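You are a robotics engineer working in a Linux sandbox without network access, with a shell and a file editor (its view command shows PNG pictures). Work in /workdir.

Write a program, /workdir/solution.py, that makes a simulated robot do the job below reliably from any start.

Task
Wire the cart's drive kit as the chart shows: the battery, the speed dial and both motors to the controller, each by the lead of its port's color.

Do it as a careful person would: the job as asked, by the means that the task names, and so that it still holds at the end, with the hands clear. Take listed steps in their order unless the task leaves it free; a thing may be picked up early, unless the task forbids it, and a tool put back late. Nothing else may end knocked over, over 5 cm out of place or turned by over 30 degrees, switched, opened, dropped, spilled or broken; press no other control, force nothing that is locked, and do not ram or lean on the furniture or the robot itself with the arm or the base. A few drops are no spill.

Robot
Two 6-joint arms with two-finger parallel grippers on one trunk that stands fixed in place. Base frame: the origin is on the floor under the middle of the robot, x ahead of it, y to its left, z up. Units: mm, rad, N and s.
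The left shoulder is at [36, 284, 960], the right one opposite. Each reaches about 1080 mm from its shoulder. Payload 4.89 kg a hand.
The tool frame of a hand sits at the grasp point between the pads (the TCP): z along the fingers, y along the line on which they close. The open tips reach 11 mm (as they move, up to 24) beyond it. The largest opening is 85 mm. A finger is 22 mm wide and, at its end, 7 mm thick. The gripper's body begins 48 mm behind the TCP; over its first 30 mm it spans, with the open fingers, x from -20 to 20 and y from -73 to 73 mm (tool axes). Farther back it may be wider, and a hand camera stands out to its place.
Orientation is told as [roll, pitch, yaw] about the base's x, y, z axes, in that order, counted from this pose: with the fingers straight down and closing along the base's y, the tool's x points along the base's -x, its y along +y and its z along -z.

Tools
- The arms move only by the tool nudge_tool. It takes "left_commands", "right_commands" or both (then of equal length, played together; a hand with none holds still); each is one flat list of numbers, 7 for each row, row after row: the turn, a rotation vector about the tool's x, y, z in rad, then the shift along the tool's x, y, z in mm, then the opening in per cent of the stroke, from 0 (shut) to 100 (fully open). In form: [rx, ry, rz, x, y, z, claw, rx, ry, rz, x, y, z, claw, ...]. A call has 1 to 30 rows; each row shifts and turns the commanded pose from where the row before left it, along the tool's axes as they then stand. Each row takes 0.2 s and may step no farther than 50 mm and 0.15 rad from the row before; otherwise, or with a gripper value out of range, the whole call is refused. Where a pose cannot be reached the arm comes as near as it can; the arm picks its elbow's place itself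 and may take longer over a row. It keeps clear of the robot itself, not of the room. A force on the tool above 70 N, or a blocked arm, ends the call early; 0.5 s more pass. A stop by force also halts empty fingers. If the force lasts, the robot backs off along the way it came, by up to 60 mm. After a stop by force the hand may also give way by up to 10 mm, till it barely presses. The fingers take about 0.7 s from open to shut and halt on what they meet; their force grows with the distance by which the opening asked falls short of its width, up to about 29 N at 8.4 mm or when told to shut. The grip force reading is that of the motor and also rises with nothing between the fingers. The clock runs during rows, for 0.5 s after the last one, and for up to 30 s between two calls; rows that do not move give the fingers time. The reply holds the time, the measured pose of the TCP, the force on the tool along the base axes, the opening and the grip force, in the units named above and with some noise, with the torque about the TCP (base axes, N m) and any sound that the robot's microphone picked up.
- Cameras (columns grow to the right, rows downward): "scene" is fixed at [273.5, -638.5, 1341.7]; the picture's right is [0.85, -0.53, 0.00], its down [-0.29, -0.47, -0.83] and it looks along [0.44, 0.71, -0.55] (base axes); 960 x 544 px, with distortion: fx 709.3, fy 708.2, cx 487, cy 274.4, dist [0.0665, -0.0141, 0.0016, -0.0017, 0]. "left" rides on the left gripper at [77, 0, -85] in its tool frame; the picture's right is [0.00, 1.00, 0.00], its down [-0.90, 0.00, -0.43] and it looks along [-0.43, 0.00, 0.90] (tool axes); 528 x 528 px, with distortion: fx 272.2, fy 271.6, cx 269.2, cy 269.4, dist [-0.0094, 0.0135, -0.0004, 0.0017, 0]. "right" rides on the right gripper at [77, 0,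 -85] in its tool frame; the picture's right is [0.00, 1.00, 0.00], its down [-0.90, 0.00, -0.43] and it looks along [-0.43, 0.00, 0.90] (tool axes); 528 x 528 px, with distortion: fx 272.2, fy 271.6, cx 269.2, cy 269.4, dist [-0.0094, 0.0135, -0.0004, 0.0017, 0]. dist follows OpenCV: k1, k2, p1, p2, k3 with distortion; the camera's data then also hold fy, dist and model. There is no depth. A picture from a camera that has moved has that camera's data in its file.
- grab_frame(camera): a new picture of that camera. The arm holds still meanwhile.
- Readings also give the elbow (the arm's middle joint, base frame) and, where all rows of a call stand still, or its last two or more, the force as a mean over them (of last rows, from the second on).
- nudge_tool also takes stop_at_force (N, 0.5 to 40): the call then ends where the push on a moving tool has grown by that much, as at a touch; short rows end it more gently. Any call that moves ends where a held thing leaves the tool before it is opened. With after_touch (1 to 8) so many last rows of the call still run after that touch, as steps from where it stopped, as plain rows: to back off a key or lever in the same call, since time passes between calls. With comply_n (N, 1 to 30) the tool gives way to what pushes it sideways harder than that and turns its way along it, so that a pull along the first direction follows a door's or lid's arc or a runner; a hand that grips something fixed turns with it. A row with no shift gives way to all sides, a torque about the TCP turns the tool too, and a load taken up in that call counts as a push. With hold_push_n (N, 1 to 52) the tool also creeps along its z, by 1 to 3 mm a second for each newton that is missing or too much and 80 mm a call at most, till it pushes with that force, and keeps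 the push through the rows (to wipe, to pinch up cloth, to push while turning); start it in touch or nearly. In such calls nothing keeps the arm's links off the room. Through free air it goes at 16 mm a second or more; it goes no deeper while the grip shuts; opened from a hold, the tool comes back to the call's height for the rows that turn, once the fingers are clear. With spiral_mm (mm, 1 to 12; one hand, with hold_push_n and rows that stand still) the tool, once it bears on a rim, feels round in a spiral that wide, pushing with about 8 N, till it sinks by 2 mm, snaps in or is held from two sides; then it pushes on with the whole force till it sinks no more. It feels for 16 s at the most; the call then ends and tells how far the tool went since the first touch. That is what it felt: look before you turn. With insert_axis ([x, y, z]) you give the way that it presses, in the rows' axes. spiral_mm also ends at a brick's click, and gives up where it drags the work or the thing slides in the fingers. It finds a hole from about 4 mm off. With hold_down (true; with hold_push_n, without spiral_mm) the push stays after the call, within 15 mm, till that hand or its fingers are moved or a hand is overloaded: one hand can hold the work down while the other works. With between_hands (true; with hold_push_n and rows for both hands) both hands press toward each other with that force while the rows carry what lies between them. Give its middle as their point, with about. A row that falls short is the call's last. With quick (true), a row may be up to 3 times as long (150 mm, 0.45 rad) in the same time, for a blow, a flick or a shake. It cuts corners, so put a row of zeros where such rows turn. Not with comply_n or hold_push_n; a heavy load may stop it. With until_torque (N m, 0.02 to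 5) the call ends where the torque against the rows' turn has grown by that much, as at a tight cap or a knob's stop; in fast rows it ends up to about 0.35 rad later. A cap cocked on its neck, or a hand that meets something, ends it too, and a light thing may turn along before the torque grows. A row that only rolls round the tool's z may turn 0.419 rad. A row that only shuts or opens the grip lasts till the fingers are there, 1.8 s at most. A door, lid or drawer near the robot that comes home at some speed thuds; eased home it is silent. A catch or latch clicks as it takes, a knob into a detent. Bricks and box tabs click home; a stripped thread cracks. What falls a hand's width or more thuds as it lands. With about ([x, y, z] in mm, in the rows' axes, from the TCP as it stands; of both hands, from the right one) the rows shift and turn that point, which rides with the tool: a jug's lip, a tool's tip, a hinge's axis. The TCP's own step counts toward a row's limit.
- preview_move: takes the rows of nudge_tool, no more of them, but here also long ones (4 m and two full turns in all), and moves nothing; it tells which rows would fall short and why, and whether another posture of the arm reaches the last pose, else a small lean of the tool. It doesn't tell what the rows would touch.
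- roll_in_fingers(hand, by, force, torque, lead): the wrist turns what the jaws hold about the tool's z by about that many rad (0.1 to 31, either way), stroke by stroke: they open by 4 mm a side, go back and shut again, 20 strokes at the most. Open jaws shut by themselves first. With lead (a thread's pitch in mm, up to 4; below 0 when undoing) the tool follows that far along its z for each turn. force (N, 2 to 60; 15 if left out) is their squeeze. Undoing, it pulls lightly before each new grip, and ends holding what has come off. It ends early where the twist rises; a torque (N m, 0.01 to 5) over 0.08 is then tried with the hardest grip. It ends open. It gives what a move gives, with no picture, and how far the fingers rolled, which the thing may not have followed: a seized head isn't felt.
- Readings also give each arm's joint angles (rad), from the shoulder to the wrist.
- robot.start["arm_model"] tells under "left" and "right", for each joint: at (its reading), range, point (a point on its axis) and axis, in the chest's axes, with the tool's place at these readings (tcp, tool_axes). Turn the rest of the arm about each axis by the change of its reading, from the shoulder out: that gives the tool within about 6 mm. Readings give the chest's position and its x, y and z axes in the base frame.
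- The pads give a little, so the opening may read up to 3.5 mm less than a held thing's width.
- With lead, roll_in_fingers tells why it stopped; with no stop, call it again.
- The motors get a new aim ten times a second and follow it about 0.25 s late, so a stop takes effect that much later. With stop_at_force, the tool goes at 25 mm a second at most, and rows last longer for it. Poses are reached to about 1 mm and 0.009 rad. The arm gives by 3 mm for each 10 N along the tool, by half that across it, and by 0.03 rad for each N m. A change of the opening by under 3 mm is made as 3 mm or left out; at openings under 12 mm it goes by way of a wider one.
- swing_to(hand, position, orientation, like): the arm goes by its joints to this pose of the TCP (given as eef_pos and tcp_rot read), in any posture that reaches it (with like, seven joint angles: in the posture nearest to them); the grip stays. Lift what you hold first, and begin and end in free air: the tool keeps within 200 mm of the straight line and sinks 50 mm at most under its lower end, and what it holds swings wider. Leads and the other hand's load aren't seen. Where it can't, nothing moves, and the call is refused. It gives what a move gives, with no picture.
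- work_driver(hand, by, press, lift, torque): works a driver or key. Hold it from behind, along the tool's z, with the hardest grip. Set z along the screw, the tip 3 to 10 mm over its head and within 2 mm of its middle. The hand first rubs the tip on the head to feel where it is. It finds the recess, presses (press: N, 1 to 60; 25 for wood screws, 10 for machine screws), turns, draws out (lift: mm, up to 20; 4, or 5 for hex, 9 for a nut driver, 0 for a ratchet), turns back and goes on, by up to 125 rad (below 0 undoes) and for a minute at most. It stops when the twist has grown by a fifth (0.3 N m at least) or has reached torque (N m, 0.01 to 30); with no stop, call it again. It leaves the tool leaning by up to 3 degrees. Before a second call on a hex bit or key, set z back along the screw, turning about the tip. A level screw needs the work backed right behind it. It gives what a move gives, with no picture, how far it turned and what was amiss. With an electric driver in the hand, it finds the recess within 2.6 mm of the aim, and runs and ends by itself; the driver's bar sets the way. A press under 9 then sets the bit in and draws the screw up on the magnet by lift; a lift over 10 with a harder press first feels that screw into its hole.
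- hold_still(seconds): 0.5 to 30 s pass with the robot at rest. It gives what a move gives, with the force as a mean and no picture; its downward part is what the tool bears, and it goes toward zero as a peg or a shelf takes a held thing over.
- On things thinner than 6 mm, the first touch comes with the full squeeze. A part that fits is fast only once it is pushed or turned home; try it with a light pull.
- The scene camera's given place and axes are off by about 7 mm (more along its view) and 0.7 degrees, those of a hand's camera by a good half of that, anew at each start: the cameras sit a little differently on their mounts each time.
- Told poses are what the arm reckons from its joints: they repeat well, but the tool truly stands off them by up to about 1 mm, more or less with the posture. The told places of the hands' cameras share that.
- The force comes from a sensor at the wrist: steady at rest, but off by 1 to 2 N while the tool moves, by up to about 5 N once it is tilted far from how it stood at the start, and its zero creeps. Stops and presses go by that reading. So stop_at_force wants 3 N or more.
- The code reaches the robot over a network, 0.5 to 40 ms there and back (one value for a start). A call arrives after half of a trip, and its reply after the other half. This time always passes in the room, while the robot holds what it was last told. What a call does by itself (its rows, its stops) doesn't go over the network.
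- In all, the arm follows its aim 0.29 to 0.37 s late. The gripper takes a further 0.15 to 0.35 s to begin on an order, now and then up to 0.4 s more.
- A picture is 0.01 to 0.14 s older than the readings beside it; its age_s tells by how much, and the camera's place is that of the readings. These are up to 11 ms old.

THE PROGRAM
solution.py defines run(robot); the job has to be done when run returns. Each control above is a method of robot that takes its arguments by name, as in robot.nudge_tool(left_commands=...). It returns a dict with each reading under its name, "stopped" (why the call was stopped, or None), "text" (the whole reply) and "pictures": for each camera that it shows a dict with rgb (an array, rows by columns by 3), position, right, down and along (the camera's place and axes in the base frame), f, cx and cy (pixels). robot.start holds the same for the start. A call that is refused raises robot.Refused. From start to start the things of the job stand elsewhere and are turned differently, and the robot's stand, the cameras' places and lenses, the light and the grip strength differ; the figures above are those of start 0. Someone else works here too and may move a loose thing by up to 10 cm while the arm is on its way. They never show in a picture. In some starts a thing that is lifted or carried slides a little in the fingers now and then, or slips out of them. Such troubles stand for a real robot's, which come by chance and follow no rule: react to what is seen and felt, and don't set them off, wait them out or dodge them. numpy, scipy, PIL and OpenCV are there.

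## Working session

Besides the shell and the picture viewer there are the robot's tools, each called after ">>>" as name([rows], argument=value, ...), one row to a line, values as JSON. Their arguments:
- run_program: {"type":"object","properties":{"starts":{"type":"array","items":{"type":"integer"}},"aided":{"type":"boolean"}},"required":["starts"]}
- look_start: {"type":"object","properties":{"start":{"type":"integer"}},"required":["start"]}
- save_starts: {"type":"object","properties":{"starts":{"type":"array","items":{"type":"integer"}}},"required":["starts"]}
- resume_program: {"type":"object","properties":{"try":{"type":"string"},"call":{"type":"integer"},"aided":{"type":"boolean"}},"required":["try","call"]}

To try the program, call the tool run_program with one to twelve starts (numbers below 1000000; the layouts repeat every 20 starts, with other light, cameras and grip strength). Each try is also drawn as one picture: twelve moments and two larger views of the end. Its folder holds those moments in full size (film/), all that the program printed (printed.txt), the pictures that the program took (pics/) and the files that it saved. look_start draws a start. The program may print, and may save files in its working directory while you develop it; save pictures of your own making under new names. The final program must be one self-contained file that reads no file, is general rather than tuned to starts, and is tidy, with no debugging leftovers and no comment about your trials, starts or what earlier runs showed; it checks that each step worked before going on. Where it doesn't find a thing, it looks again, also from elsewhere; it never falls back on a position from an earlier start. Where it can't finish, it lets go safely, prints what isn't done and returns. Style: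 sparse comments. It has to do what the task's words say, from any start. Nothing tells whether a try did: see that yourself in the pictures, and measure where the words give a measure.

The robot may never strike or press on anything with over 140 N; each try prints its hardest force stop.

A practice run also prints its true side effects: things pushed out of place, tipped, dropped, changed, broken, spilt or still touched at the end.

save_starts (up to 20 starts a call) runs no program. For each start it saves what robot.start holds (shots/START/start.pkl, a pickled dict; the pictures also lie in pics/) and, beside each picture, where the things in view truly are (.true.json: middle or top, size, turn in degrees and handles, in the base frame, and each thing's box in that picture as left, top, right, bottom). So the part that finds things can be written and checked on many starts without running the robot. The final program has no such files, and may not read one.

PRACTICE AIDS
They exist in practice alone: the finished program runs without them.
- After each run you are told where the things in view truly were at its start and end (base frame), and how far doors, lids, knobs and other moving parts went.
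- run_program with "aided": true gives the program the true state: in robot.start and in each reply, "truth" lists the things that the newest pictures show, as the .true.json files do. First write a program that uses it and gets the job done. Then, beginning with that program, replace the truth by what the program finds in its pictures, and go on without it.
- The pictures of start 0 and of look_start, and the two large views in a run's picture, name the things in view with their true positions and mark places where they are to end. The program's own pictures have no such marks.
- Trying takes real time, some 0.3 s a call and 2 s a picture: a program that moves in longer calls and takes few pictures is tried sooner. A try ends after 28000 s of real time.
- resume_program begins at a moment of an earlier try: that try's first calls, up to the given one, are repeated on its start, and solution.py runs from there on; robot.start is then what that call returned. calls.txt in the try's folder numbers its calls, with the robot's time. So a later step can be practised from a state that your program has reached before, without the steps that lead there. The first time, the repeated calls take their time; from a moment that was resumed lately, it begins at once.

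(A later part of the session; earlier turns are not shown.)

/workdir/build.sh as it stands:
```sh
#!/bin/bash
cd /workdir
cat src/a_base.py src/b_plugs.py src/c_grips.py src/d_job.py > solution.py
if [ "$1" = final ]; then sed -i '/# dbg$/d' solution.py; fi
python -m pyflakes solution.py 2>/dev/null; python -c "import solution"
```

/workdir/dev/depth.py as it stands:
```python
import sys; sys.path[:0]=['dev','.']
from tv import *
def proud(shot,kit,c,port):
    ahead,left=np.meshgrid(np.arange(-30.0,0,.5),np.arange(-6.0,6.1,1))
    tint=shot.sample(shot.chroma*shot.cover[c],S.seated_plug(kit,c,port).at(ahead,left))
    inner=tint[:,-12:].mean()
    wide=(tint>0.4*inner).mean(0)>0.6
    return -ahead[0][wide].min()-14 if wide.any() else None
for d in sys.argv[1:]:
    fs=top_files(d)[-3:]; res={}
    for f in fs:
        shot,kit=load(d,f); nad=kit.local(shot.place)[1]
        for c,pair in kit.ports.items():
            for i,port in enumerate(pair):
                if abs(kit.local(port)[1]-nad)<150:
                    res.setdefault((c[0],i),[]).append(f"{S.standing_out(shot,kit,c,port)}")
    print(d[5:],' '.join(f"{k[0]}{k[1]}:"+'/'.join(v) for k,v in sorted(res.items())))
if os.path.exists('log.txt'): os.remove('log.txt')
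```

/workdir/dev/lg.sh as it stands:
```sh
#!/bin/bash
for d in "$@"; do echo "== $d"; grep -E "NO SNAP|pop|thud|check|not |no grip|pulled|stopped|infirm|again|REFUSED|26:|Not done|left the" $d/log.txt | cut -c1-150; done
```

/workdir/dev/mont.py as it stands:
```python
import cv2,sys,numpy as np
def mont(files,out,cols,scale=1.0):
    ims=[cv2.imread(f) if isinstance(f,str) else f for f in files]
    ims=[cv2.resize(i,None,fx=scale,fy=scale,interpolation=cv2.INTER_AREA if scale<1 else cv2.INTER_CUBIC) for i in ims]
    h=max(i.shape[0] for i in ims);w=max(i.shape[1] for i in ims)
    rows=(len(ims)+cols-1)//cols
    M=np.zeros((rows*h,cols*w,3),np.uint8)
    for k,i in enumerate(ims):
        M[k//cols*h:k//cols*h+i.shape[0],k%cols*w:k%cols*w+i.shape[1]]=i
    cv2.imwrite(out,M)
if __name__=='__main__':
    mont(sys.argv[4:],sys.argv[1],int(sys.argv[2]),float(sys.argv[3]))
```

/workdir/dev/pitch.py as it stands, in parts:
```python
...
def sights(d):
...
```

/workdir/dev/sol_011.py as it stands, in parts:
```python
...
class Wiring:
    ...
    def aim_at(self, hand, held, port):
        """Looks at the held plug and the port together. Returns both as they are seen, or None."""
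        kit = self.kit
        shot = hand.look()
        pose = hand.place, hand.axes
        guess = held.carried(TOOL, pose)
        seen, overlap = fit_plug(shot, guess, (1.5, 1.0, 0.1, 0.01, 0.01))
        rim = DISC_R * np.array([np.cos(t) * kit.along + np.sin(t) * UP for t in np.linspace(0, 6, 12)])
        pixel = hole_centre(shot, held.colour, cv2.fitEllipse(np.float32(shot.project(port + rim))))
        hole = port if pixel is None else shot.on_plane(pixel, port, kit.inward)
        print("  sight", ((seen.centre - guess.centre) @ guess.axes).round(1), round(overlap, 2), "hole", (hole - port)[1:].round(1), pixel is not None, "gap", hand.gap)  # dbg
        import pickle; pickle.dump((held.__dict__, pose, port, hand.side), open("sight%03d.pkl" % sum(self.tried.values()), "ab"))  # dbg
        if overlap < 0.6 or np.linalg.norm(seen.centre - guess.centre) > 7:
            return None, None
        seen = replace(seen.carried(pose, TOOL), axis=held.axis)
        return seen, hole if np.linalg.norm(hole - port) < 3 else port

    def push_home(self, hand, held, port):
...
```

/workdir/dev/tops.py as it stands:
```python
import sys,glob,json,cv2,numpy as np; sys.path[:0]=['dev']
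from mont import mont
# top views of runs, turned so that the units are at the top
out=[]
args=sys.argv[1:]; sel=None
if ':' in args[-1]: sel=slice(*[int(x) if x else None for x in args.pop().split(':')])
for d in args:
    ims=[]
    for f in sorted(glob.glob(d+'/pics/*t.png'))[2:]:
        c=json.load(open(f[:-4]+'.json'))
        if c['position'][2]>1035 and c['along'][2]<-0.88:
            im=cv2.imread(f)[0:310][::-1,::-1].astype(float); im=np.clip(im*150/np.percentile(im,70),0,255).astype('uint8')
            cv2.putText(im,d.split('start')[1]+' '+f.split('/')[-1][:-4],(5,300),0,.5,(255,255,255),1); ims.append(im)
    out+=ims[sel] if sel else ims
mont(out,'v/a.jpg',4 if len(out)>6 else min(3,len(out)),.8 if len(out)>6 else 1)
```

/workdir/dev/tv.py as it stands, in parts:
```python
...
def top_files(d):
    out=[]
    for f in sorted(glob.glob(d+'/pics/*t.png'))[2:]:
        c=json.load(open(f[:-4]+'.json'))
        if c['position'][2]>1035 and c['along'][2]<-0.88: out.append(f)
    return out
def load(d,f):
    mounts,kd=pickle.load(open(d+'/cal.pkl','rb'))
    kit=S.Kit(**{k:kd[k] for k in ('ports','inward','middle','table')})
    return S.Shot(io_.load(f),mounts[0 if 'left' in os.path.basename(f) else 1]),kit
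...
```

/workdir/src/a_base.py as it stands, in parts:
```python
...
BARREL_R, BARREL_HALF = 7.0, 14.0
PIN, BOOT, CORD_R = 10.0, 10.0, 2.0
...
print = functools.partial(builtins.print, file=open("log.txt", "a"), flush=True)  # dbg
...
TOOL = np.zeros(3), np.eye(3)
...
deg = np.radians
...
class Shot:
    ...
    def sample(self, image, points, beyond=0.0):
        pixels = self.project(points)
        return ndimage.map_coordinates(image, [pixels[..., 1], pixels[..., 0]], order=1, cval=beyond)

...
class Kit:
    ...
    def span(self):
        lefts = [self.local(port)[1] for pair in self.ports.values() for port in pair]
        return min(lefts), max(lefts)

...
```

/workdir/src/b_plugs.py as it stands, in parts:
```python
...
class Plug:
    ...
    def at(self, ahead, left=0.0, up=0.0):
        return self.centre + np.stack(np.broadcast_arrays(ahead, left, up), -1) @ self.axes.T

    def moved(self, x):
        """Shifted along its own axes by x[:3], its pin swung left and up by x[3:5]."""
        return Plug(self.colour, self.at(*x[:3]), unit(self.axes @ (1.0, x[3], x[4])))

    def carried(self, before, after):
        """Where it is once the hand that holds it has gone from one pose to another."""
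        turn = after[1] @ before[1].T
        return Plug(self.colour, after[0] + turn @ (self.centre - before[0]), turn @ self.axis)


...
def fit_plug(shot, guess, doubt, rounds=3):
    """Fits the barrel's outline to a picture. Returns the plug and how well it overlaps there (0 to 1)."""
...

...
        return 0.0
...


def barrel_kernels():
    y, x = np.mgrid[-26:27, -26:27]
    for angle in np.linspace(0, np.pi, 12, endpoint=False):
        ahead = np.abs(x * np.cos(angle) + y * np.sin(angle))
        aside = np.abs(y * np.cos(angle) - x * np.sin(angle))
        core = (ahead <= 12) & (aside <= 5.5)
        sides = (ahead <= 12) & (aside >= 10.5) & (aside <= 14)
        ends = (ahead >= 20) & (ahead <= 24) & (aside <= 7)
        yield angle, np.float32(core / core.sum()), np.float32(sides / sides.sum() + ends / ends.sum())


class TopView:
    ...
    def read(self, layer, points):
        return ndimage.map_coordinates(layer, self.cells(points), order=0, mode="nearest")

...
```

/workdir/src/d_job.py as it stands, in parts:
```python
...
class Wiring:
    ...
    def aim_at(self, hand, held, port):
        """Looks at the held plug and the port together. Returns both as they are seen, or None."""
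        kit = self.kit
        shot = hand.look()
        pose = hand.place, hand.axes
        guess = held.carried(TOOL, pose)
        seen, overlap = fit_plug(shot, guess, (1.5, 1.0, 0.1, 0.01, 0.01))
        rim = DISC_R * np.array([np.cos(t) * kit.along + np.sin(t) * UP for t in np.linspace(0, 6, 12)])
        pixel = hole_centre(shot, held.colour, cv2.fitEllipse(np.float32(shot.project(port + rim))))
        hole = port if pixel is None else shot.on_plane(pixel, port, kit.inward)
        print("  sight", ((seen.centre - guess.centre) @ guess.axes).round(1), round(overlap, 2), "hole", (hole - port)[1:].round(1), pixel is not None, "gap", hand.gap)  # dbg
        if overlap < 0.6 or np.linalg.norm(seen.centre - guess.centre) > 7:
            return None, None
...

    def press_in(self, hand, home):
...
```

```bash
cd /workdir && python - <<'E'
def sub(f, old, new):
    s=open(f).read(); assert s.count(old)==1, (f, old); open(f,'w').write(s.replace(old,new))
B,D='src/b_plugs.py','src/d_job.py'
sub(B,'''def barrel_kernels():''','''def pitch_by_boot(shot, plug):
    """How far the pin is raised over the plug's given axis, from how long its boot looks from behind."""
    behind = np.arange(BARREL_HALF, BARREL_HALF + 2 * BOOT, 0.25)
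    points = plug.at(*np.meshgrid(-behind, np.arange(-1.5, 2, 0.5)))
    tint = shot.sample(shot.chroma * shot.cover[plug.colour], points).mean(0)
    boot = tint[:len(tint) // 2].argmin()
    if tint[boot] >= 0.4 * tint[boot:].max():
        return 0.0
    tip = behind[boot + np.argmax(tint[boot:] > (tint[boot] + tint[boot:].max()) / 2)]
    ahead, _, up = (plug.centre - shot.place) @ plug.axes
    return float(np.clip((tip / (BARREL_HALF + BOOT) - 1) * -up / ahead, -deg(12), deg(12)))


def barrel_kernels():''')
sub(D,'''        seen = replace(seen.carried(pose, TOOL), axis=held.axis)
        return seen, hole if np.linalg.norm(hole - port) < 3 else port
''','''        seen = replace(seen, axis=guess.axis)
        pitch = pitch_by_boot(shot, seen)
        print("  pitch", np.degrees(pitch).round(1), end="")  # dbg
        # The hand follows a raised pin only a little, to stay clear of the units.
        axis = seen.moved((0, 0, 0, 0, min(pitch, deg(3)))).axis
        centre = seen.centre + (BARREL_HALF + PIN / 2) * (seen.moved((0, 0, 0, 0, pitch)).axis - axis)
        return Plug(held.colour, centre, axis).carried(pose, TOOL), hole if np.linalg.norm(hole - port) < 3 else port
''')
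E
./build.sh; python - <<'E'
import sys; sys.path[:0]=['/workdir/dev','/workdir']
from pitch import *
for d in ['runs/016_start8','runs/011_start16','runs/016_start6','runs/016_start3']:
    print(d[5:],[f"{os.path.basename(f)[:5]}{g.colour[0]} {np.degrees(S.pitch_by_boot(shot,S.replace(S.fit_plug(shot,g,(1.5,1,.1,.01,.01))[0],axis=g.axis))):.1f}" for f,shot,kit,g in sights(d)])
E
rm -f log.txt
```

```text
016_start8 ['111_lr 1.1', '172_rr -7.9', '218_lr 0.0', '294_ly 0.0', '316_lb 0.0', '340_lb -0.5', '366_rg 6.0']
011_start16 ['075_lr 2.7', '117_rr -5.4', '126_rr -5.5', '155_ry 3.0', '208_ly 12.0', '245_lb 1.1', '324_rb -0.5', '347_rg 3.5', '399_lg 2.6', '490_rr -2.1', '542_ry 0.0', '584_lb -1.1']
016_start6 ['146_lr 2.6', '172_rr 0.6', '198_ry 2.3', '254_ly 12.0', '277_lb 1.6', '299_lb 0.0', '325_rg 5.2', '352_rg 0.6']
016_start3 ['093_lr 2.2', '120_rr 0.0', '150_ry 1.1', '216_ly 1.1', '239_lb 0.5', '264_lb 0.0', '293_rg 0.6', '351_rg -1.8']
```

```bash
cd /workdir && python - <<'E'
import sys; sys.path[:0]=['/workdir/dev','/workdir']
from pitch import *
np.set_printoptions(linewidth=200)
def variants(shot,p):
    behind=np.arange(14,34,.25); pts=p.at(*np.meshgrid(-behind,np.arange(-1.5,2,.5)))
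    t=shot.sample(shot.chroma*shot.cover[p.colour],pts).mean(0); k=t[:32].argmin()
    out=[]
    top=t[k:56].max(); out.append(behind[k+np.argmax(t[k:]>(t[k]+top)/2)])
    rise=t[8:]-t[:-8]; out.append(behind[4+k+np.argmax((rise/(t[8:]+t[:-8]+.3*top))[k:56])])
    return out,t
for d in ['runs/016_start8','runs/011_start16','runs/016_start6','runs/016_start3','runs/016_start5']:
    o=[]
    for f,shot,kit,g in sights(d):
        v,t=variants(shot,S.replace(S.fit_plug(shot,g,(1.5,1,.1,.01,.01))[0],axis=g.axis)); o.append(f"{os.path.basename(f)[:3]}{g.colour[0]} {v[0]:.1f}/{v[1]:.1f}")
        if os.path.basename(f)[:3] in ('208','254'): print((t[::4]*100).round())
    print(d[5:],' | '.join(o))
E
rm -f log.txt
```

```text
016_start8 111r 24.5/24.0 | 172r 20.2/19.0 | 218r 23.0/22.2 | 294y 24.0/23.2 | 316b 24.0/23.5 | 340b 23.8/23.2 | 366g 26.5/26.2
[ 0.  0.  0.  0.  0.  0.  0.  0.  1. 11. 28. 36. 37. 38. 38. 38. 41. 47. 57. 70.]
011_start16 075r 24.8/24.2 | 117r 21.2/20.2 | 126r 21.2/20.5 | 155y 25.5/24.8 | 208y 23.5/23.0 | 245b 24.5/23.8 | 324b 23.5/23.0 | 347g 25.8/25.2 | 399g 25.0/24.8 | 490r 23.0/22.0 | 542y 24.0/23.2 | 584b 23.5/23.2
[ 0.  0.  0.  0.  0.  0.  0.  0.  0.  0.  7. 20. 32. 36. 39. 40. 43. 47. 54. 70.]
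016_start6 146r 24.5/23.8 | 172r 24.0/23.5 | 198y 25.0/24.5 | 254y 25.0/24.2 | 277b 24.8/24.2 | 299b 24.0/23.2 | 325g 26.2/26.0 | 352g 24.2/23.8
016_start3 093r 24.5/23.5 | 120r 23.8/23.0 | 150y 24.2/23.8 | 216y 24.2/23.2 | 239b 24.2/24.0 | 264b 24.0/23.2 | 293g 24.2/24.0 | 351g 23.2/23.0
016_start5 092r 24.0/23.2 | 136r 25.2/24.5 | 165y 25.0/24.0 | 192y 24.0/23.2 | 216b 24.0/23.5 | 239b 24.2/23.5 | 295g 24.5/24.2
```

```bash
cd /workdir && python - <<'E'
def sub(f, old, new):
    s=open(f).read(); assert s.count(old)==1, (f, old); open(f,'w').write(s.replace(old,new))
B='src/b_plugs.py'
sub(B,'behind = np.arange(BARREL_HALF, BARREL_HALF + 2 * BOOT, 0.25)','behind = np.arange(BARREL_HALF, BARREL_HALF + 1.45 * BOOT, 0.25)')
E
./build.sh; rm -f log.txt
```

```text
(no output)
```

>>> run_program(starts=[10,11,12,15,17,19,8,16])

```text
start 10: the program ran to its end; ended at 724 s after 383 calls; force stops 0; side effects: none; picture: runs/017_start10/film.png
truly, at the start (base frame, mm): red lead middle [699.0, -60.0, 743.0]; red plug middle [692.0, 152.0, 746.0], turned -180.0 degrees; red plug middle [718.0, -271.0, 746.0], turned 2.0 degrees; yellow lead middle [657.0, -61.0, 743.0]; yellow plug middle [655.0, 151.0, 747.0], turned -179.0 degrees; yellow plug middle [659.0, -272.0, 747.0], turned 1.0 degrees; blue lead middle [719.0, 75.0, 743.0]; blue plug middle [692.0, 283.0, 747.0], turned 10.0 degrees; blue plug middle [739.0, -135.0, 747.0], turned -172.0 degrees; green lead middle [621.0, 6.0, 743.0]; green plug middle [638.0, 217.0, 746.0], turned -5.0 degrees; green plug middle [599.0, -205.0, 746.0], turned 175.0 degrees; new bag bracket middle [710.0, 385.0, 765.0], turned -6.0 degrees; star knob middle [625.0, 460.0, 749.0], turned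 -90.0 degrees
truly, at the end (base frame, mm): red lead middle [675.0, 73.0, 756.0]; red plug middle [776.0, 155.0, 776.0], turned -90.0 degrees; red plug middle [776.0, 53.0, 776.0], turned -93.0 degrees; yellow lead middle [670.0, -71.0, 759.0]; yellow plug middle [776.0, 9.0, 776.0], turned -90.0 degrees; yellow plug middle [776.0, -160.0, 776.0], turned -91.0 degrees; blue lead middle [699.0, 112.0, 757.0]; blue plug middle [776.0, 264.0, 776.0], turned 91.0 degrees; blue plug middle [776.0, -35.0, 776.0], turned 86.0 degrees; green lead middle [671.0, -180.0, 759.0]; green plug middle [776.0, -79.0, 776.0], turned -92.0 degrees; green plug middle [776.0, -265.0, 776.0], turned -89.0 degrees; star knob middle [625.0, 460.0, 749.0], turned -90.0 degrees; new bag bracket middle [710.0, 385.0, 765.0], turned -6.0 degrees; star knob middle [625.0, 520.0, 749.0], turned -90.0 degrees; clamp plate middle [625.0, 625.0, 744.0], turned -90.0 degrees
wired 8 grips 16

start 11: the program ran to its end; ended at 487 s after 256 calls; force stops 0; side effects: none; picture: runs/017_start11/film.png
truly, at the start (base frame, mm): red lead middle [684.0, -43.0, 743.0]; red plug middle [683.0, 169.0, 746.0], turned -179.0 degrees; red plug middle [690.0, -255.0, 746.0], turned 1.0 degrees; yellow lead middle [650.0, -119.0, 743.0]; yellow plug middle [661.0, 92.0, 747.0], turned 176.0 degrees; yellow plug middle [640.0, -331.0, 747.0], turned -3.0 degrees; blue lead middle [746.0, 28.0, 743.0]; blue plug middle [764.0, 239.0, 747.0], turned -5.0 degrees; blue plug middle [729.0, -183.0, 747.0], turned -5.0 degrees; green lead middle [607.0, -45.0, 743.0]; green plug middle [627.0, 165.0, 746.0], turned -6.0 degrees; green plug middle [584.0, -256.0, 746.0], turned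 174.0 degrees; new bag bracket middle [710.0, 335.0, 765.0], turned -6.0 degrees; star knob middle [625.0, 410.0, 749.0], turned -90.0 degrees; star knob middle [625.0, 470.0, 749.0], turned -90.0 degrees
truly, at the end (base frame, mm): red lead middle [666.0, 45.0, 757.0]; red plug middle [776.0, 105.0, 776.0], turned 90.0 degrees; red plug middle [776.0, 3.0, 776.0], turned 90.0 degrees; yellow lead middle [669.0, -136.0, 757.0]; yellow plug middle [776.0, -41.0, 776.0], turned -91.0 degrees; yellow plug middle [776.0, -210.0, 776.0], turned 93.0 degrees; blue lead middle [700.0, 64.0, 756.0]; blue plug middle [776.0, 215.0, 776.0], turned 91.0 degrees; blue plug middle [776.0, -85.0, 776.0], turned 89.0 degrees; green lead middle [671.0, -230.0, 759.0]; green plug middle [776.0, -129.0, 776.0], turned -91.0 degrees; green plug middle [775.0, -315.0, 776.0], turned -88.0 degrees; new bag bracket middle [710.0, 335.0, 765.0], turned -6.0 degrees; cracked bag bracket middle [840.0, 525.0, 765.0], turned -90.0 degrees; bag rest leaflet middle [1009.0, 535.0, 873.0], turned -90.0 degrees
wired 8 grips 9

start 12: the program ran to its end; ended at 690 s after 372 calls; force stops 0; side effects: none; picture: runs/017_start12/film.png
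truly, at the start (base frame, mm): red lead middle [687.0, 34.0, 743.0]; red plug middle [677.0, 246.0, 746.0], turned -177.0 degrees; red plug middle [699.0, -178.0, 746.0], turned 3.0 degrees; yellow lead middle [663.0, -50.0, 743.0]; yellow plug middle [673.0, 162.0, 747.0], turned 178.0 degrees; yellow plug middle [658.0, -261.0, 746.0], turned -2.0 degrees; blue lead middle [757.0, -15.0, 743.0]; blue plug middle [757.0, 196.0, 747.0], turned 0.0 degrees; blue plug middle [757.0, -227.0, 747.0], turned 0.0 degrees; green lead middle [627.0, -130.0, 743.0]; green plug middle [601.0, 80.0, 746.0], turned 7.0 degrees; green plug middle [649.0, -341.0, 746.0], turned -173.0 degrees; new bag bracket middle [710.0, 335.0, 765.0], turned -6.0 degrees; star knob middle [625.0, 410.0, 749.0], turned -90.0 degrees; star knob middle [625.0, 470.0, 749.0], turned -90.0 degrees
truly, at the end (base frame, mm): red lead middle [675.0, 25.0, 755.0]; red plug middle [776.0, 105.0, 776.0], turned 91.0 degrees; red plug middle [776.0, 3.0, 776.0], turned 91.0 degrees; yellow lead middle [671.0, -139.0, 757.0]; yellow plug middle [776.0, -41.0, 776.0], turned 93.0 degrees; yellow plug middle [776.0, -210.0, 776.0], turned 90.0 degrees; blue lead middle [697.0, 63.0, 758.0]; blue plug middle [776.0, 215.0, 776.0], turned -92.0 degrees; blue plug middle [776.0, -85.0, 776.0], turned -89.0 degrees; green lead middle [671.0, -231.0, 759.0]; green plug middle [776.0, -129.0, 776.0], turned -92.0 degrees; green plug middle [776.0, -315.0, 776.0], turned -89.0 degrees; new bag bracket middle [710.0, 335.0, 765.0], turned -6.0 degrees; cracked bag bracket middle [840.0, 525.0, 765.0], turned -90.0 degrees; bag rest leaflet middle [1009.0, 535.0, 873.0], turned -90.0 degrees
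wired 8 grips 17

start 15: the program ran to its end; ended at 628 s after 342 calls; force stops 0; side effects: none; picture: runs/017_start15/film.png
truly, at the start (base frame, mm): red lead middle [731.0, 83.0, 743.0]; red plug middle [720.0, 295.0, 746.0], turned -176.0 degrees; red plug middle [748.0, -128.0, 746.0], turned 4.0 degrees; yellow lead middle [665.0, -7.0, 743.0]; yellow plug middle [668.0, 204.0, 747.0], turned 179.0 degrees; yellow plug middle [664.0, -219.0, 747.0], turned -1.0 degrees; blue lead middle [700.0, -78.0, 743.0]; blue plug middle [718.0, 133.0, 747.0], turned -5.0 degrees; blue plug middle [683.0, -289.0, 747.0], turned -5.0 degrees; green lead middle [608.0, -51.0, 743.0]; green plug middle [595.0, 160.0, 746.0], turned 3.0 degrees; green plug middle [617.0, -263.0, 746.0], turned -177.0 degrees; new bag bracket middle [710.0, 385.0, 765.0], turned -6.0 degrees; star knob middle [625.0, 460.0, 749.0], turned -90.0 degrees; star knob middle [625.0, 520.0, 749.0], turned -90.0 degrees
truly, at the end (base frame, mm): red lead middle [666.0, 90.0, 757.0]; red plug middle [776.0, 155.0, 776.0], turned 90.0 degrees; red plug middle [776.0, 53.0, 776.0], turned 90.0 degrees; yellow lead middle [672.0, -94.0, 757.0]; yellow plug middle [776.0, 9.0, 776.0], turned -90.0 degrees; yellow plug middle [776.0, -160.0, 776.0], turned 74.0 degrees; blue lead middle [696.0, 113.0, 762.0]; blue plug middle [776.0, 265.0, 776.0], turned -92.0 degrees; blue plug middle [776.0, -35.0, 776.0], turned -87.0 degrees; green lead middle [671.0, -179.0, 759.0]; green plug middle [776.0, -79.0, 776.0], turned -91.0 degrees; green plug middle [776.0, -265.0, 776.0], turned -88.0 degrees; star knob middle [625.0, 460.0, 749.0], turned -90.0 degrees;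 new bag bracket middle [710.0, 385.0, 765.0], turned -6.0 degrees; star knob middle [625.0, 520.0, 749.0], turned -90.0 degrees; clamp plate middle [625.0, 625.0, 744.0], turned -90.0 degrees
wired 8 grips 14

start 17: the program ran to its end; ended at 517 s after 287 calls; force stops 0; side effects: none; picture: runs/017_start17/film.png
truly, at the start (base frame, mm): red lead middle [701.0, -91.0, 743.0]; red plug middle [683.0, 120.0, 746.0], turned -174.0 degrees; red plug middle [723.0, -302.0, 746.0], turned 5.0 degrees; yellow lead middle [658.0, -51.0, 743.0]; yellow plug middle [648.0, 161.0, 747.0], turned -178.0 degrees; yellow plug middle [669.0, -262.0, 747.0], turned 3.0 degrees; blue lead middle [720.0, 3.0, 743.0]; blue plug middle [715.0, 215.0, 747.0], turned 2.0 degrees; blue plug middle [726.0, -208.0, 747.0], turned 2.0 degrees; green lead middle [616.0, -36.0, 743.0]; green plug middle [606.0, 176.0, 746.0], turned 2.0 degrees; green plug middle [623.0, -248.0, 746.0], turned -178.0 degrees; new bag bracket middle [710.0, 385.0, 765.0], turned -6.0 degrees; star knob middle [625.0, 460.0, 749.0], turned -90.0 degrees; star knob middle [625.0, 520.0, 749.0], turned -90.0 degrees
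truly, at the end (base frame, mm): red lead middle [666.0, 91.0, 757.0]; red plug middle [776.0, 155.0, 776.0], turned 89.0 degrees; red plug middle [776.0, 53.0, 776.0], turned 90.0 degrees; yellow lead middle [669.0, -83.0, 758.0]; yellow plug middle [776.0, 9.0, 776.0], turned -90.0 degrees; yellow plug middle [776.0, -160.0, 776.0], turned -93.0 degrees; blue lead middle [698.0, 114.0, 756.0]; blue plug middle [776.0, 265.0, 776.0], turned 104.0 degrees; blue plug middle [776.0, -35.0, 776.0], turned -91.0 degrees; green lead middle [671.0, -179.0, 759.0]; green plug middle [776.0, -79.0, 776.0], turned -90.0 degrees; green plug middle [776.0, -265.0, 776.0], turned -88.0 degrees; star knob middle [625.0, 460.0, 749.0], turned -90.0 degrees; new bag bracket middle [710.0, 385.0, 765.0], turned -6.0 degrees; star knob middle [625.0, 520.0, 749.0], turned -90.0 degrees; clamp plate middle [625.0, 625.0, 744.0], turned -90.0 degrees
wired 8 grips 11

start 19: the program ran to its end; ended at 582 s after 311 calls; force stops 0; side effects: none; picture: runs/017_start19/film.png
truly, at the start (base frame, mm): red lead middle [692.0, -9.0, 743.0]; red plug middle [696.0, 203.0, 746.0], turned 180.0 degrees; red plug middle [693.0, -221.0, 746.0], turned 0.0 degrees; yellow lead middle [637.0, -35.0, 743.0]; yellow plug middle [633.0, 176.0, 747.0], turned -179.0 degrees; yellow plug middle [642.0, -247.0, 747.0], turned 1.0 degrees; blue lead middle [736.0, -64.0, 743.0]; blue plug middle [730.0, 147.0, 747.0], turned 2.0 degrees; blue plug middle [743.0, -276.0, 747.0], turned 2.0 degrees; green lead middle [594.0, -54.0, 743.0]; green plug middle [582.0, 158.0, 746.0], turned 3.0 degrees; green plug middle [603.0, -265.0, 746.0], turned -177.0 degrees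; new bag bracket middle [710.0, 385.0, 765.0], turned -6.0 degrees; star knob middle [625.0, 460.0, 749.0], turned -90.0 degrees; star knob middle [625.0, 520.0, 749.0], turned -90.0 degrees
truly, at the end (base frame, mm): red lead middle [672.0, 76.0, 756.0]; red plug middle [776.0, 155.0, 776.0], turned 89.0 degrees; red plug middle [776.0, 53.0, 776.0], turned 90.0 degrees; yellow lead middle [669.0, -83.0, 758.0]; yellow plug middle [776.0, 9.0, 776.0], turned -91.0 degrees; yellow plug middle [776.0, -160.0, 776.0], turned -90.0 degrees; blue lead middle [697.0, 115.0, 762.0]; blue plug middle [776.0, 265.0, 776.0], turned 90.0 degrees; blue plug middle [776.0, -35.0, 776.0], turned 90.0 degrees; green lead middle [671.0, -180.0, 758.0]; green plug middle [776.0, -79.0, 776.0], turned -88.0 degrees; green plug middle [776.0, -265.0, 776.0], turned -90.0 degrees; star knob middle [625.0, 460.0, 749.0], turned -90.0 degrees; new bag bracket middle [710.0, 385.0, 765.0], turned -6.0 degrees; cracked bag bracket middle [840.0, 575.0, 765.0], turned -90.0 degrees; bag rest leaflet middle [1009.0, 585.0, 873.0], turned -90.0 degrees
wired 8 grips 12

start 8: the program ran to its end; ended at 550 s after 303 calls; force stops 0; side effects: none; picture: runs/017_start8/film.png
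truly, at the start (base frame, mm): red lead middle [776.0, 30.0, 743.0]; red plug middle [804.0, 240.0, 746.0], turned 173.0 degrees; red plug middle [752.0, -180.0, 746.0], turned -7.0 degrees; yellow lead middle [720.0, 1.0, 743.0]; yellow plug middle [746.0, 211.0, 747.0], turned 173.0 degrees; yellow plug middle [694.0, -210.0, 747.0], turned -7.0 degrees; blue lead middle [746.0, -68.0, 743.0]; blue plug middle [755.0, 143.0, 747.0], turned -2.0 degrees; blue plug middle [738.0, -280.0, 747.0], turned -2.0 degrees; green lead middle [643.0, -45.0, 743.0]; green plug middle [650.0, 166.0, 746.0], turned -2.0 degrees; green plug middle [633.0, -257.0, 746.0], turned 178.0 degrees; new bag bracket middle [760.0, 335.0, 765.0], turned -6.0 degrees; star knob middle [675.0, 410.0, 749.0], turned -90.0 degrees; star knob middle [675.0, 470.0, 749.0], turned -90.0 degrees
truly, at the end (base frame, mm): red lead middle [718.0, 34.0, 759.0]; red plug middle [826.0, 105.0, 776.0], turned 89.0 degrees; red plug middle [826.0, 3.0, 776.0], turned 90.0 degrees; yellow lead middle [721.0, -142.0, 758.0]; yellow plug middle [826.0, -41.0, 776.0], turned -90.0 degrees; yellow plug middle [826.0, -210.0, 776.0], turned -89.0 degrees; blue lead middle [748.0, 64.0, 765.0]; blue plug middle [826.0, 215.0, 776.0], turned 90.0 degrees; blue plug middle [826.0, -85.0, 776.0], turned 89.0 degrees; green lead middle [720.0, -229.0, 760.0]; green plug middle [826.0, -129.0, 776.0], turned -89.0 degrees; green plug middle [825.0, -315.0, 776.0], turned -87.0 degrees; star knob middle [675.0, 410.0, 749.0], turned -90.0 degrees; new bag bracket middle [760.0, 335.0, 765.0], turned -6.0 degrees; cracked bag bracket middle [890.0, 525.0, 765.0], turned -90.0 degrees
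wired 8 grips 11

start 16: the program ran to its end; ended at 640 s after 333 calls; force stops 0; side effects: none; picture: runs/017_start16/film.png
truly, at the start (base frame, mm): red lead middle [671.0, 84.0, 744.0]; red plug middle [661.0, 292.0, 746.0], turned 8.0 degrees; red plug middle [679.0, -125.0, 747.0], turned -166.0 degrees; yellow lead middle [655.0, -76.0, 743.0]; yellow plug middle [648.0, 135.0, 746.0], turned -174.0 degrees; yellow plug middle [666.0, -288.0, 746.0], turned 4.0 degrees; blue lead middle [759.0, 90.0, 743.0]; blue plug middle [762.0, 302.0, 747.0], turned 0.0 degrees; blue plug middle [758.0, -122.0, 747.0], turned 0.0 degrees; green lead middle [625.0, -7.0, 743.0]; green plug middle [630.0, 204.0, 746.0], turned -2.0 degrees; green plug middle [616.0, -219.0, 746.0], turned 178.0 degrees; new bag bracket middle [710.0, 385.0, 765.0], turned -6.0 degrees; star knob middle [625.0, 460.0, 749.0], turned -90.0 degrees
truly, at the end (base frame, mm): red lead middle [692.0, 50.0, 776.0]; red plug middle [775.0, 153.0, 776.0], turned -86.0 degrees; red plug middle [774.0, 52.0, 776.0], turned 89.0 degrees; yellow lead middle [673.0, -76.0, 769.0]; yellow plug middle [776.0, 9.0, 776.0], turned -91.0 degrees; yellow plug middle [776.0, -160.0, 776.0], turned 90.0 degrees; blue lead middle [699.0, 114.0, 757.0]; blue plug middle [776.0, 265.0, 776.0], turned 90.0 degrees; blue plug middle [776.0, -35.0, 776.0], turned 91.0 degrees; green lead middle [671.0, -180.0, 759.0]; green plug middle [776.0, -79.0, 776.0], turned -89.0 degrees; green plug middle [775.0, -265.0, 776.0], turned -87.0 degrees; star knob middle [625.0, 460.0, 749.0], turned -90.0 degrees; new bag bracket middle [710.0, 385.0, 765.0], turned -6.0 degrees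; star knob middle [625.0, 520.0, 749.0], turned -90.0 degrees; clamp plate middle [625.0, 625.0, 744.0], turned -90.0 degrees
wired 8 grips 14
```

```bash
cd /workdir; dev/lg.sh runs/017_*; grep -ho "pitch -\?[0-9.]*" runs/017_*/log.txt | awk '{printf "%s ", $2}'; python dev/tops.py runs/017_start16; grep -c . runs/017_start16/log.txt
```

```text
== runs/017_start10
  no grip
  carry stopped 0.0  the held thing left the tool; the comma [-111.  164.   54.]
  no grip
  pulled [-105.  -37.   24.] [  -8. -180.    0.] None
  no grip
  pulled [-212. -141.   26.] [  30. -108.    0.] None
== runs/017_start11
== runs/017_start12
  carry stopped 0.0  the held thing left the tool; the comma [-46. 226.  42.]
  carry stopped 0.0  the held thing left the tool; the comma [-41. 223.  34.]
  not taken
  not taken
  no grip
  pulled [-161.  -25.   24.] [  1. -52.   0.] None
  no grip
  pulled [-191. -158.   24.] [ 32. -70.   0.] None
== runs/017_start15
  no grip
  pulled [-151.  -17.   24.] [-2. 70.  0.] None
== runs/017_start16
  carry stopped 13.6  the force on the tool changed by as muc [-189.   71.   93.]
  not seated  the force on the tool changed by as muc 13.6
  carry stopped 13.6  the force on the tool changed by as muc [-189.   71.  107.]
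  carry stopped 13.3  the force on the tool changed by as muc [-194.   62.   94.]
  not seated  the force on the tool changed by as muc 13.3
  carry stopped 13.3  the force on the tool changed by as muc [-193.   60.  115.]
== runs/017_start17
  not taken
  no grip
  pulled [-146.   18.   24.] [-14. -25.   0.] None
== runs/017_start19
== runs/017_start8
  pitch 3.3  15: [-8.2  0.5  0.6]   [-15.  -0.   5.] right NO SNAP
1.6 0.0 1.5 0.5 0.6 2.1 0.5 1.0 1.1 -0.6 5.6 0.5 0.5 0.6 2.3 1.5 1.6 0.5 1.6 0.0 2.2 1.1 1.6 -3.3 0.6 -3.0 2.4 0.6 2.2 0.5 3.4 3.7 1.1 -1.5 2.0 0.0 0.5 0.5 3.1 1.0 0.5 1.1 2.2 -2.6 0.5 -0.5 2.2 0.5 1.1 2.0 1.6 0.5 0.5 1.0 1.5 3.5 1.1 -0.5 1.1 3.3 0.5 -1.0 3.3 3.3 1.5 77
```

View /workdir/v/a.jpg

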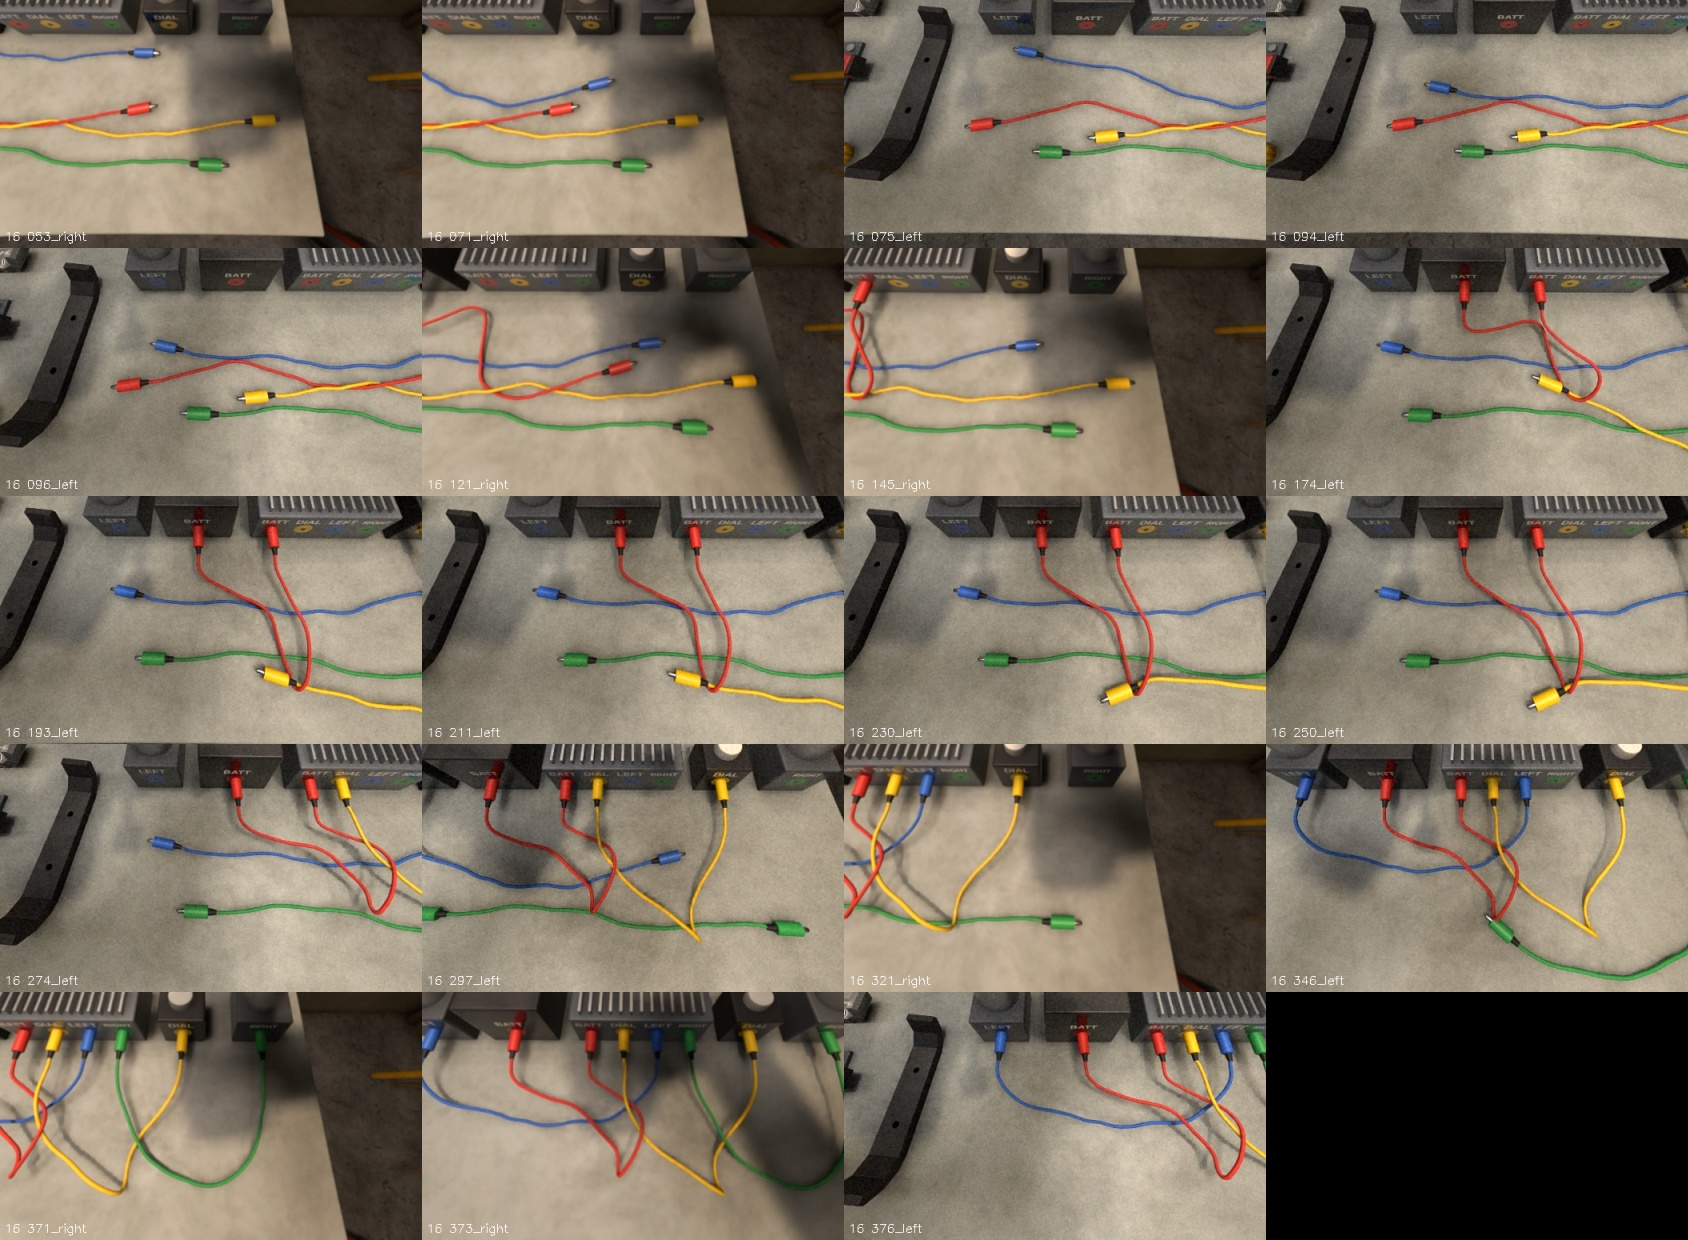

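```bash
cd /workdir && python dev/depth.py runs/017_start{16,11,8}; grep -vE "sight|15:" runs/017_start12/log.txt | cut -c1-150 | head -48; python dev/tops.py runs/017_start12 2:18
```

```text
017_start16 b0:0.0 b1:-1.5 g0:-1.0 g1:-1.0/-1.0 r0:0.5/0.5 r1:1.5 y0:-0.5 y1:-0.5
017_start11 b0:0.0 b1:-1.0 g0:0.5 g1:-1.0/-1.0 r0:-1.0/-0.5 r1:0.0 y0:0.5 y1:-0.5
017_start8 b0:0.0 b1:-0.5 g0:-0.5 g1:-0.5/-0.5 r0:-0.5/-0.5 r1:0.5 y0:0.0 y1:0.0
view right -210 [('r', -90, -119, -87), ('r', -236, -347, 61), ('y', -132, -204, -93), ('b', -33, -169, -90), ('g', -140, -283, -83)]
  blue right grip (-3, 0, 20, False) 19 False 2.3
  hover [ 0.9  1.  -0. ] -0.4 0.94  touch True past 0.4  gap 13.3 [-0.1 -1.   1.3]
  lay (array([ -75., -183.,    7.]), -66)
view right -210 [('r', -89, -120, -85), ('r', -234, -348, 61), ('y', -132, -205, -92), ('b', -77, -185, -70), ('g', -140, -283, -84)]
view left 210 [('r', -112, 305, 93), ('y', -117, 221, 88), ('b', -29, 226, 80), ('g', -189, 139, 97)]
  blue left grip (-3, 0, -25, False) 19 False 1.2
  hover [ 0.2  0.7 -0. ] -0.7 0.95  touch True past 1.0  gap 12.1 [-0.4  0.6  0.6]
  lay (array([-75., 262.,   7.]), 54)
  carry stopped 0.0  the held thing left the tool; the comma [-46. 226.  42.]
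view left 210 [('r', -112, 304, 93), ('y', -116, 221, 88), ('b', -27, 226, 78), ('g', -188, 138, 97)]
  blue left grip (-7, 0, -25, False) 19 False 0.5
  hover [ 0.4  1.  -0. ] 0.1 0.95  touch True past 0.8  gap 11.2 [-0.6  0.5  1.5]
  lay (array([-75., 262.,   7.]), 54)
  carry stopped 0.0  the held thing left the tool; the comma [-41. 223.  34.]
view left 210 [('r', -112, 305, 93), ('y', -117, 221, 88), ('b', -26, 225, 77), ('g', -189, 139, 97)]
  blue left grip (-27.0, 0, -25, False) 14 False 0.4
  hover [ 0.6  0.5 -0. ] -1.1 0.94  touch True past 1.3  gap 0.0 [-0.9 -0.7  4.8]
  not taken
view left 210 [('r', -112, 304, 93), ('y', -117, 221, 89), ('b', -23, 224, 76), ('g', -188, 138, 97)]
  blue left grip (-27.0, 0, 25, True) 14 False -0.3
  hover [-1.9  1.2 -0. ] -0.7 0.93  touch True past 1.1  gap 6.5 [0.3 0.9 0.4]
  lay (array([-75., 262.,   7.]), 50)
view left 200 [('r', -112, 305, 93), ('y', -117, 221, 88), ('b', -86, 271, 69), ('g', -189, 139, 97)]
  red left grip (-3, 10, 0, False) 22 True 7.7
  hover [ 0.3  0.4 -0. ] 0.1 0.95  touch True past -0.1  gap 12.7 [ 0.  -0.1  0.6]
view right -138 [('r', -65, -198, -77), ('y', -132, -205, -92), ('b', -97, -153, -86), ('g', -140, -284, -84)]
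  red right grip (-3, 10, 5, False) 22 True 6.0
  hover [-0.8  0.9 -0. ] -0.4 0.93  touch True past -0.0  gap 13.3 [-0.2  0.   0.5]
view right -200 [('y', -131, -200, -85), ('b', -117, -126, -66), ('g', -141, -281, -83)]
  yellow right grip (-3, 10, 0, False) 19 True 7.4
  hover [ 0.   1.6 -0. ] -0.5 0.94  touch True past -0.4  gap 12.7 [-0.4 -0.2  0.4]
  through -200 -418
view left 147 [('y', -134, 6, 91), ('b', -83, 274, 72), ('g', -192, 137, 72)]
view left 6 [('y', -134, 7, 92), ('b', -111, -146, -84), ('b', -82, 275, 72), ('g', -192, 138, 71)]
  yellow left grip (-3, 0, 10, False) 22 False 6.2
  hover [-0.5 -0.1 -0. ] -2.4 0.91  touch True past -5.9  gap 3.1 [ 0.8 -0.9  5.8]
  not taken
view left 147 [('y', -129, 23, 58), ('b', -83, 271, 75), ('g', -192, 138, 72)]
  no grip
view left 19 [('y', -129, 23, 56), ('b', -83, 272, 75), ('b', -111, -148, -86), ('g', -192, 138, 71)]
  yellow left grip (-6, -1) 18 False -2.3
  touch True past -0.3  gap 3.1 [0.8 0.1 1.1]
  pulled [-161.  -25.   24.] [  1. -52.   0.] None
view left 147 [('y', -141, -19, 56), ('b', -84, 271, 75), ('g', -192, 137, 72)]
view left -19 [('y', -141, -18, 56), ('b', -110, -153, -89), ('g', -192, 138, 72), ('g', -141, -282, -83)]
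  yellow left grip (-7, 10, 0, False) 19 True 6.8
  hover [2.5 0.7 0. ] -0.5 0.96  touch True past -0.2  gap 13.9 [0.  0.8 0.9]
```

View /workdir/v/a.jpg

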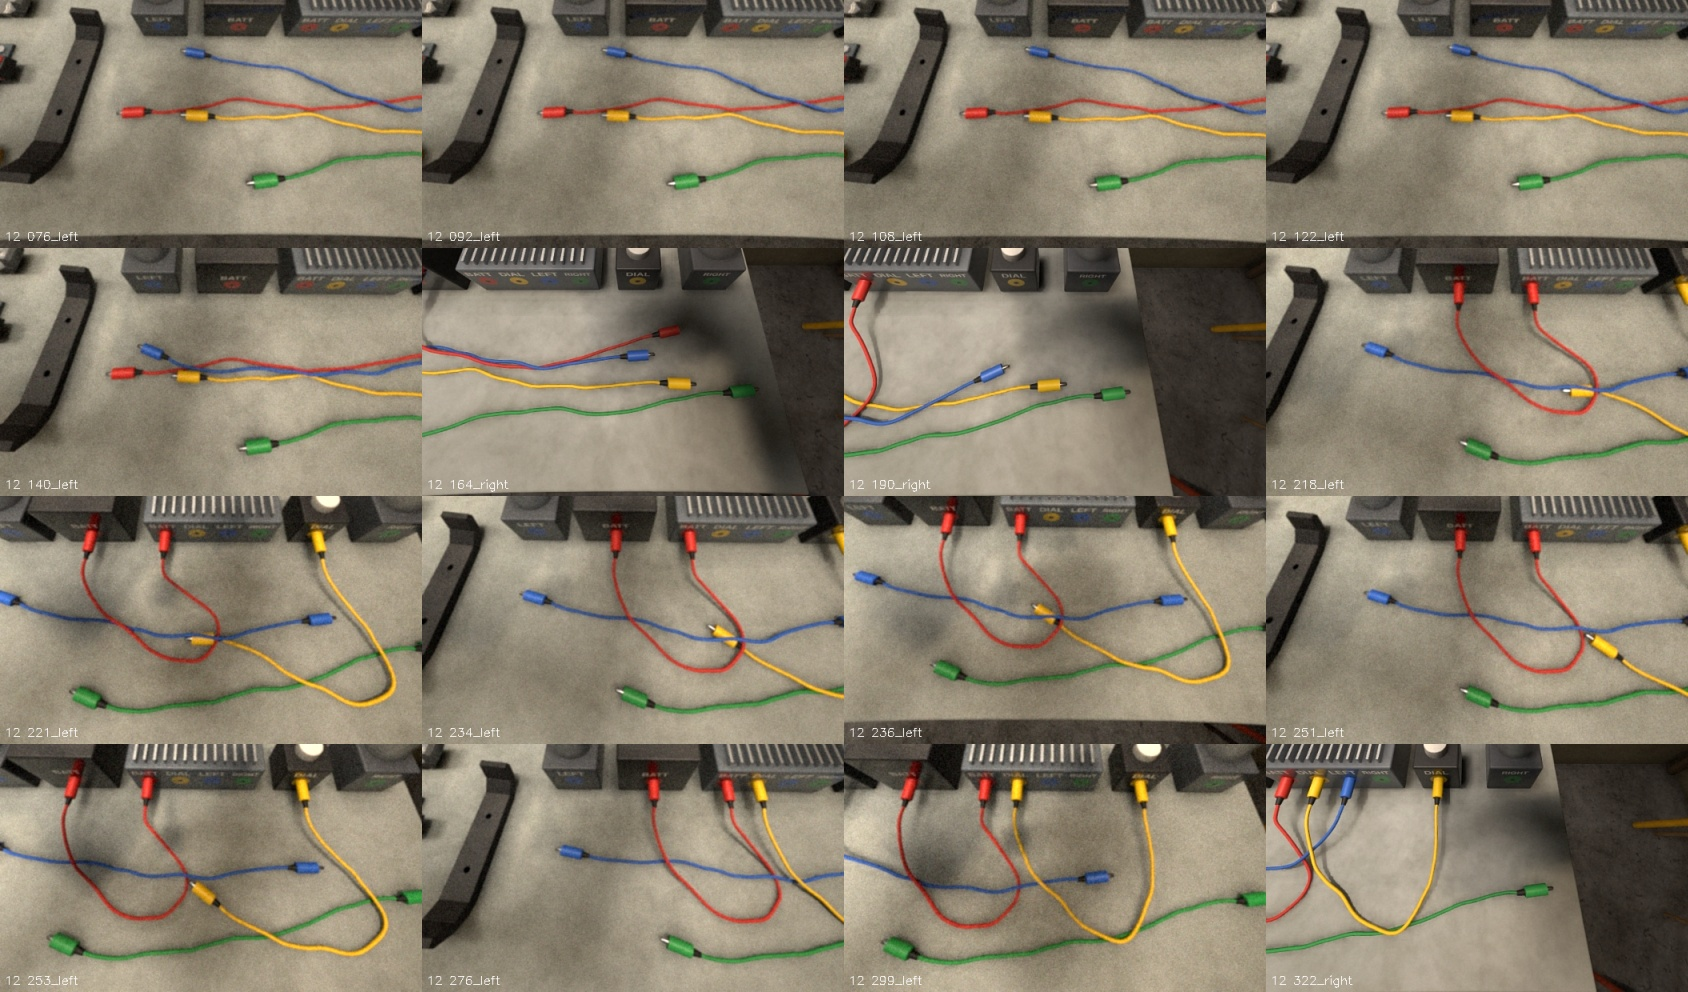

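```bash
cd /workdir && python - <<'E'
import sys; sys.path[:0]=['/workdir/dev','/workdir']
from tv import *
for d in sorted(glob.glob('runs/01[67]_*')):
    f=top_files(d)[0]; shot,kit=load(d,f)
    a=np.arange(-270,-200,.5); P=lambda a,l: kit.at(0,0,0)+a[...,None]*kit.inward+l[...,None]*kit.along
    A,L=np.meshgrid(a,np.arange(-200,-60,5.)); v=np.median(shot.sample(shot.value,P(A,L)),0); fe=a[np.argmax(v[6:]-v[:-6])+3]
    l=np.arange(-420,-330,.5); L,A=np.meshgrid(l,np.arange(-225,-170,5.)); v=np.median(shot.sample(shot.value,P(A,L)),0); re=l[np.argmax(v[6:]-v[:-6])+3]
    print(d[5:],fe,round(re-kit.span[0],1),end=' | ')
E
rm -f log.txt
```

```text
016_start1 -237.5 -78.9 | 016_start3 -238.0 -78.6 | 016_start4 -238.0 -78.1 | 016_start5 -238.0 -78.6 | 016_start6 -239.0 -79.3 | 016_start8 -238.5 -78.2 | 017_start10 -237.5 -77.9 | 017_start11 -239.0 -78.4 | 017_start12 -238.5 -77.8 | 017_start15 -239.0 -79.7 | 017_start16 -238.5 -78.9 | 017_start17 -239.0 -78.1 | 017_start19 -239.5 -78.5 | 017_start8 -238.5 -78.8 | 
```

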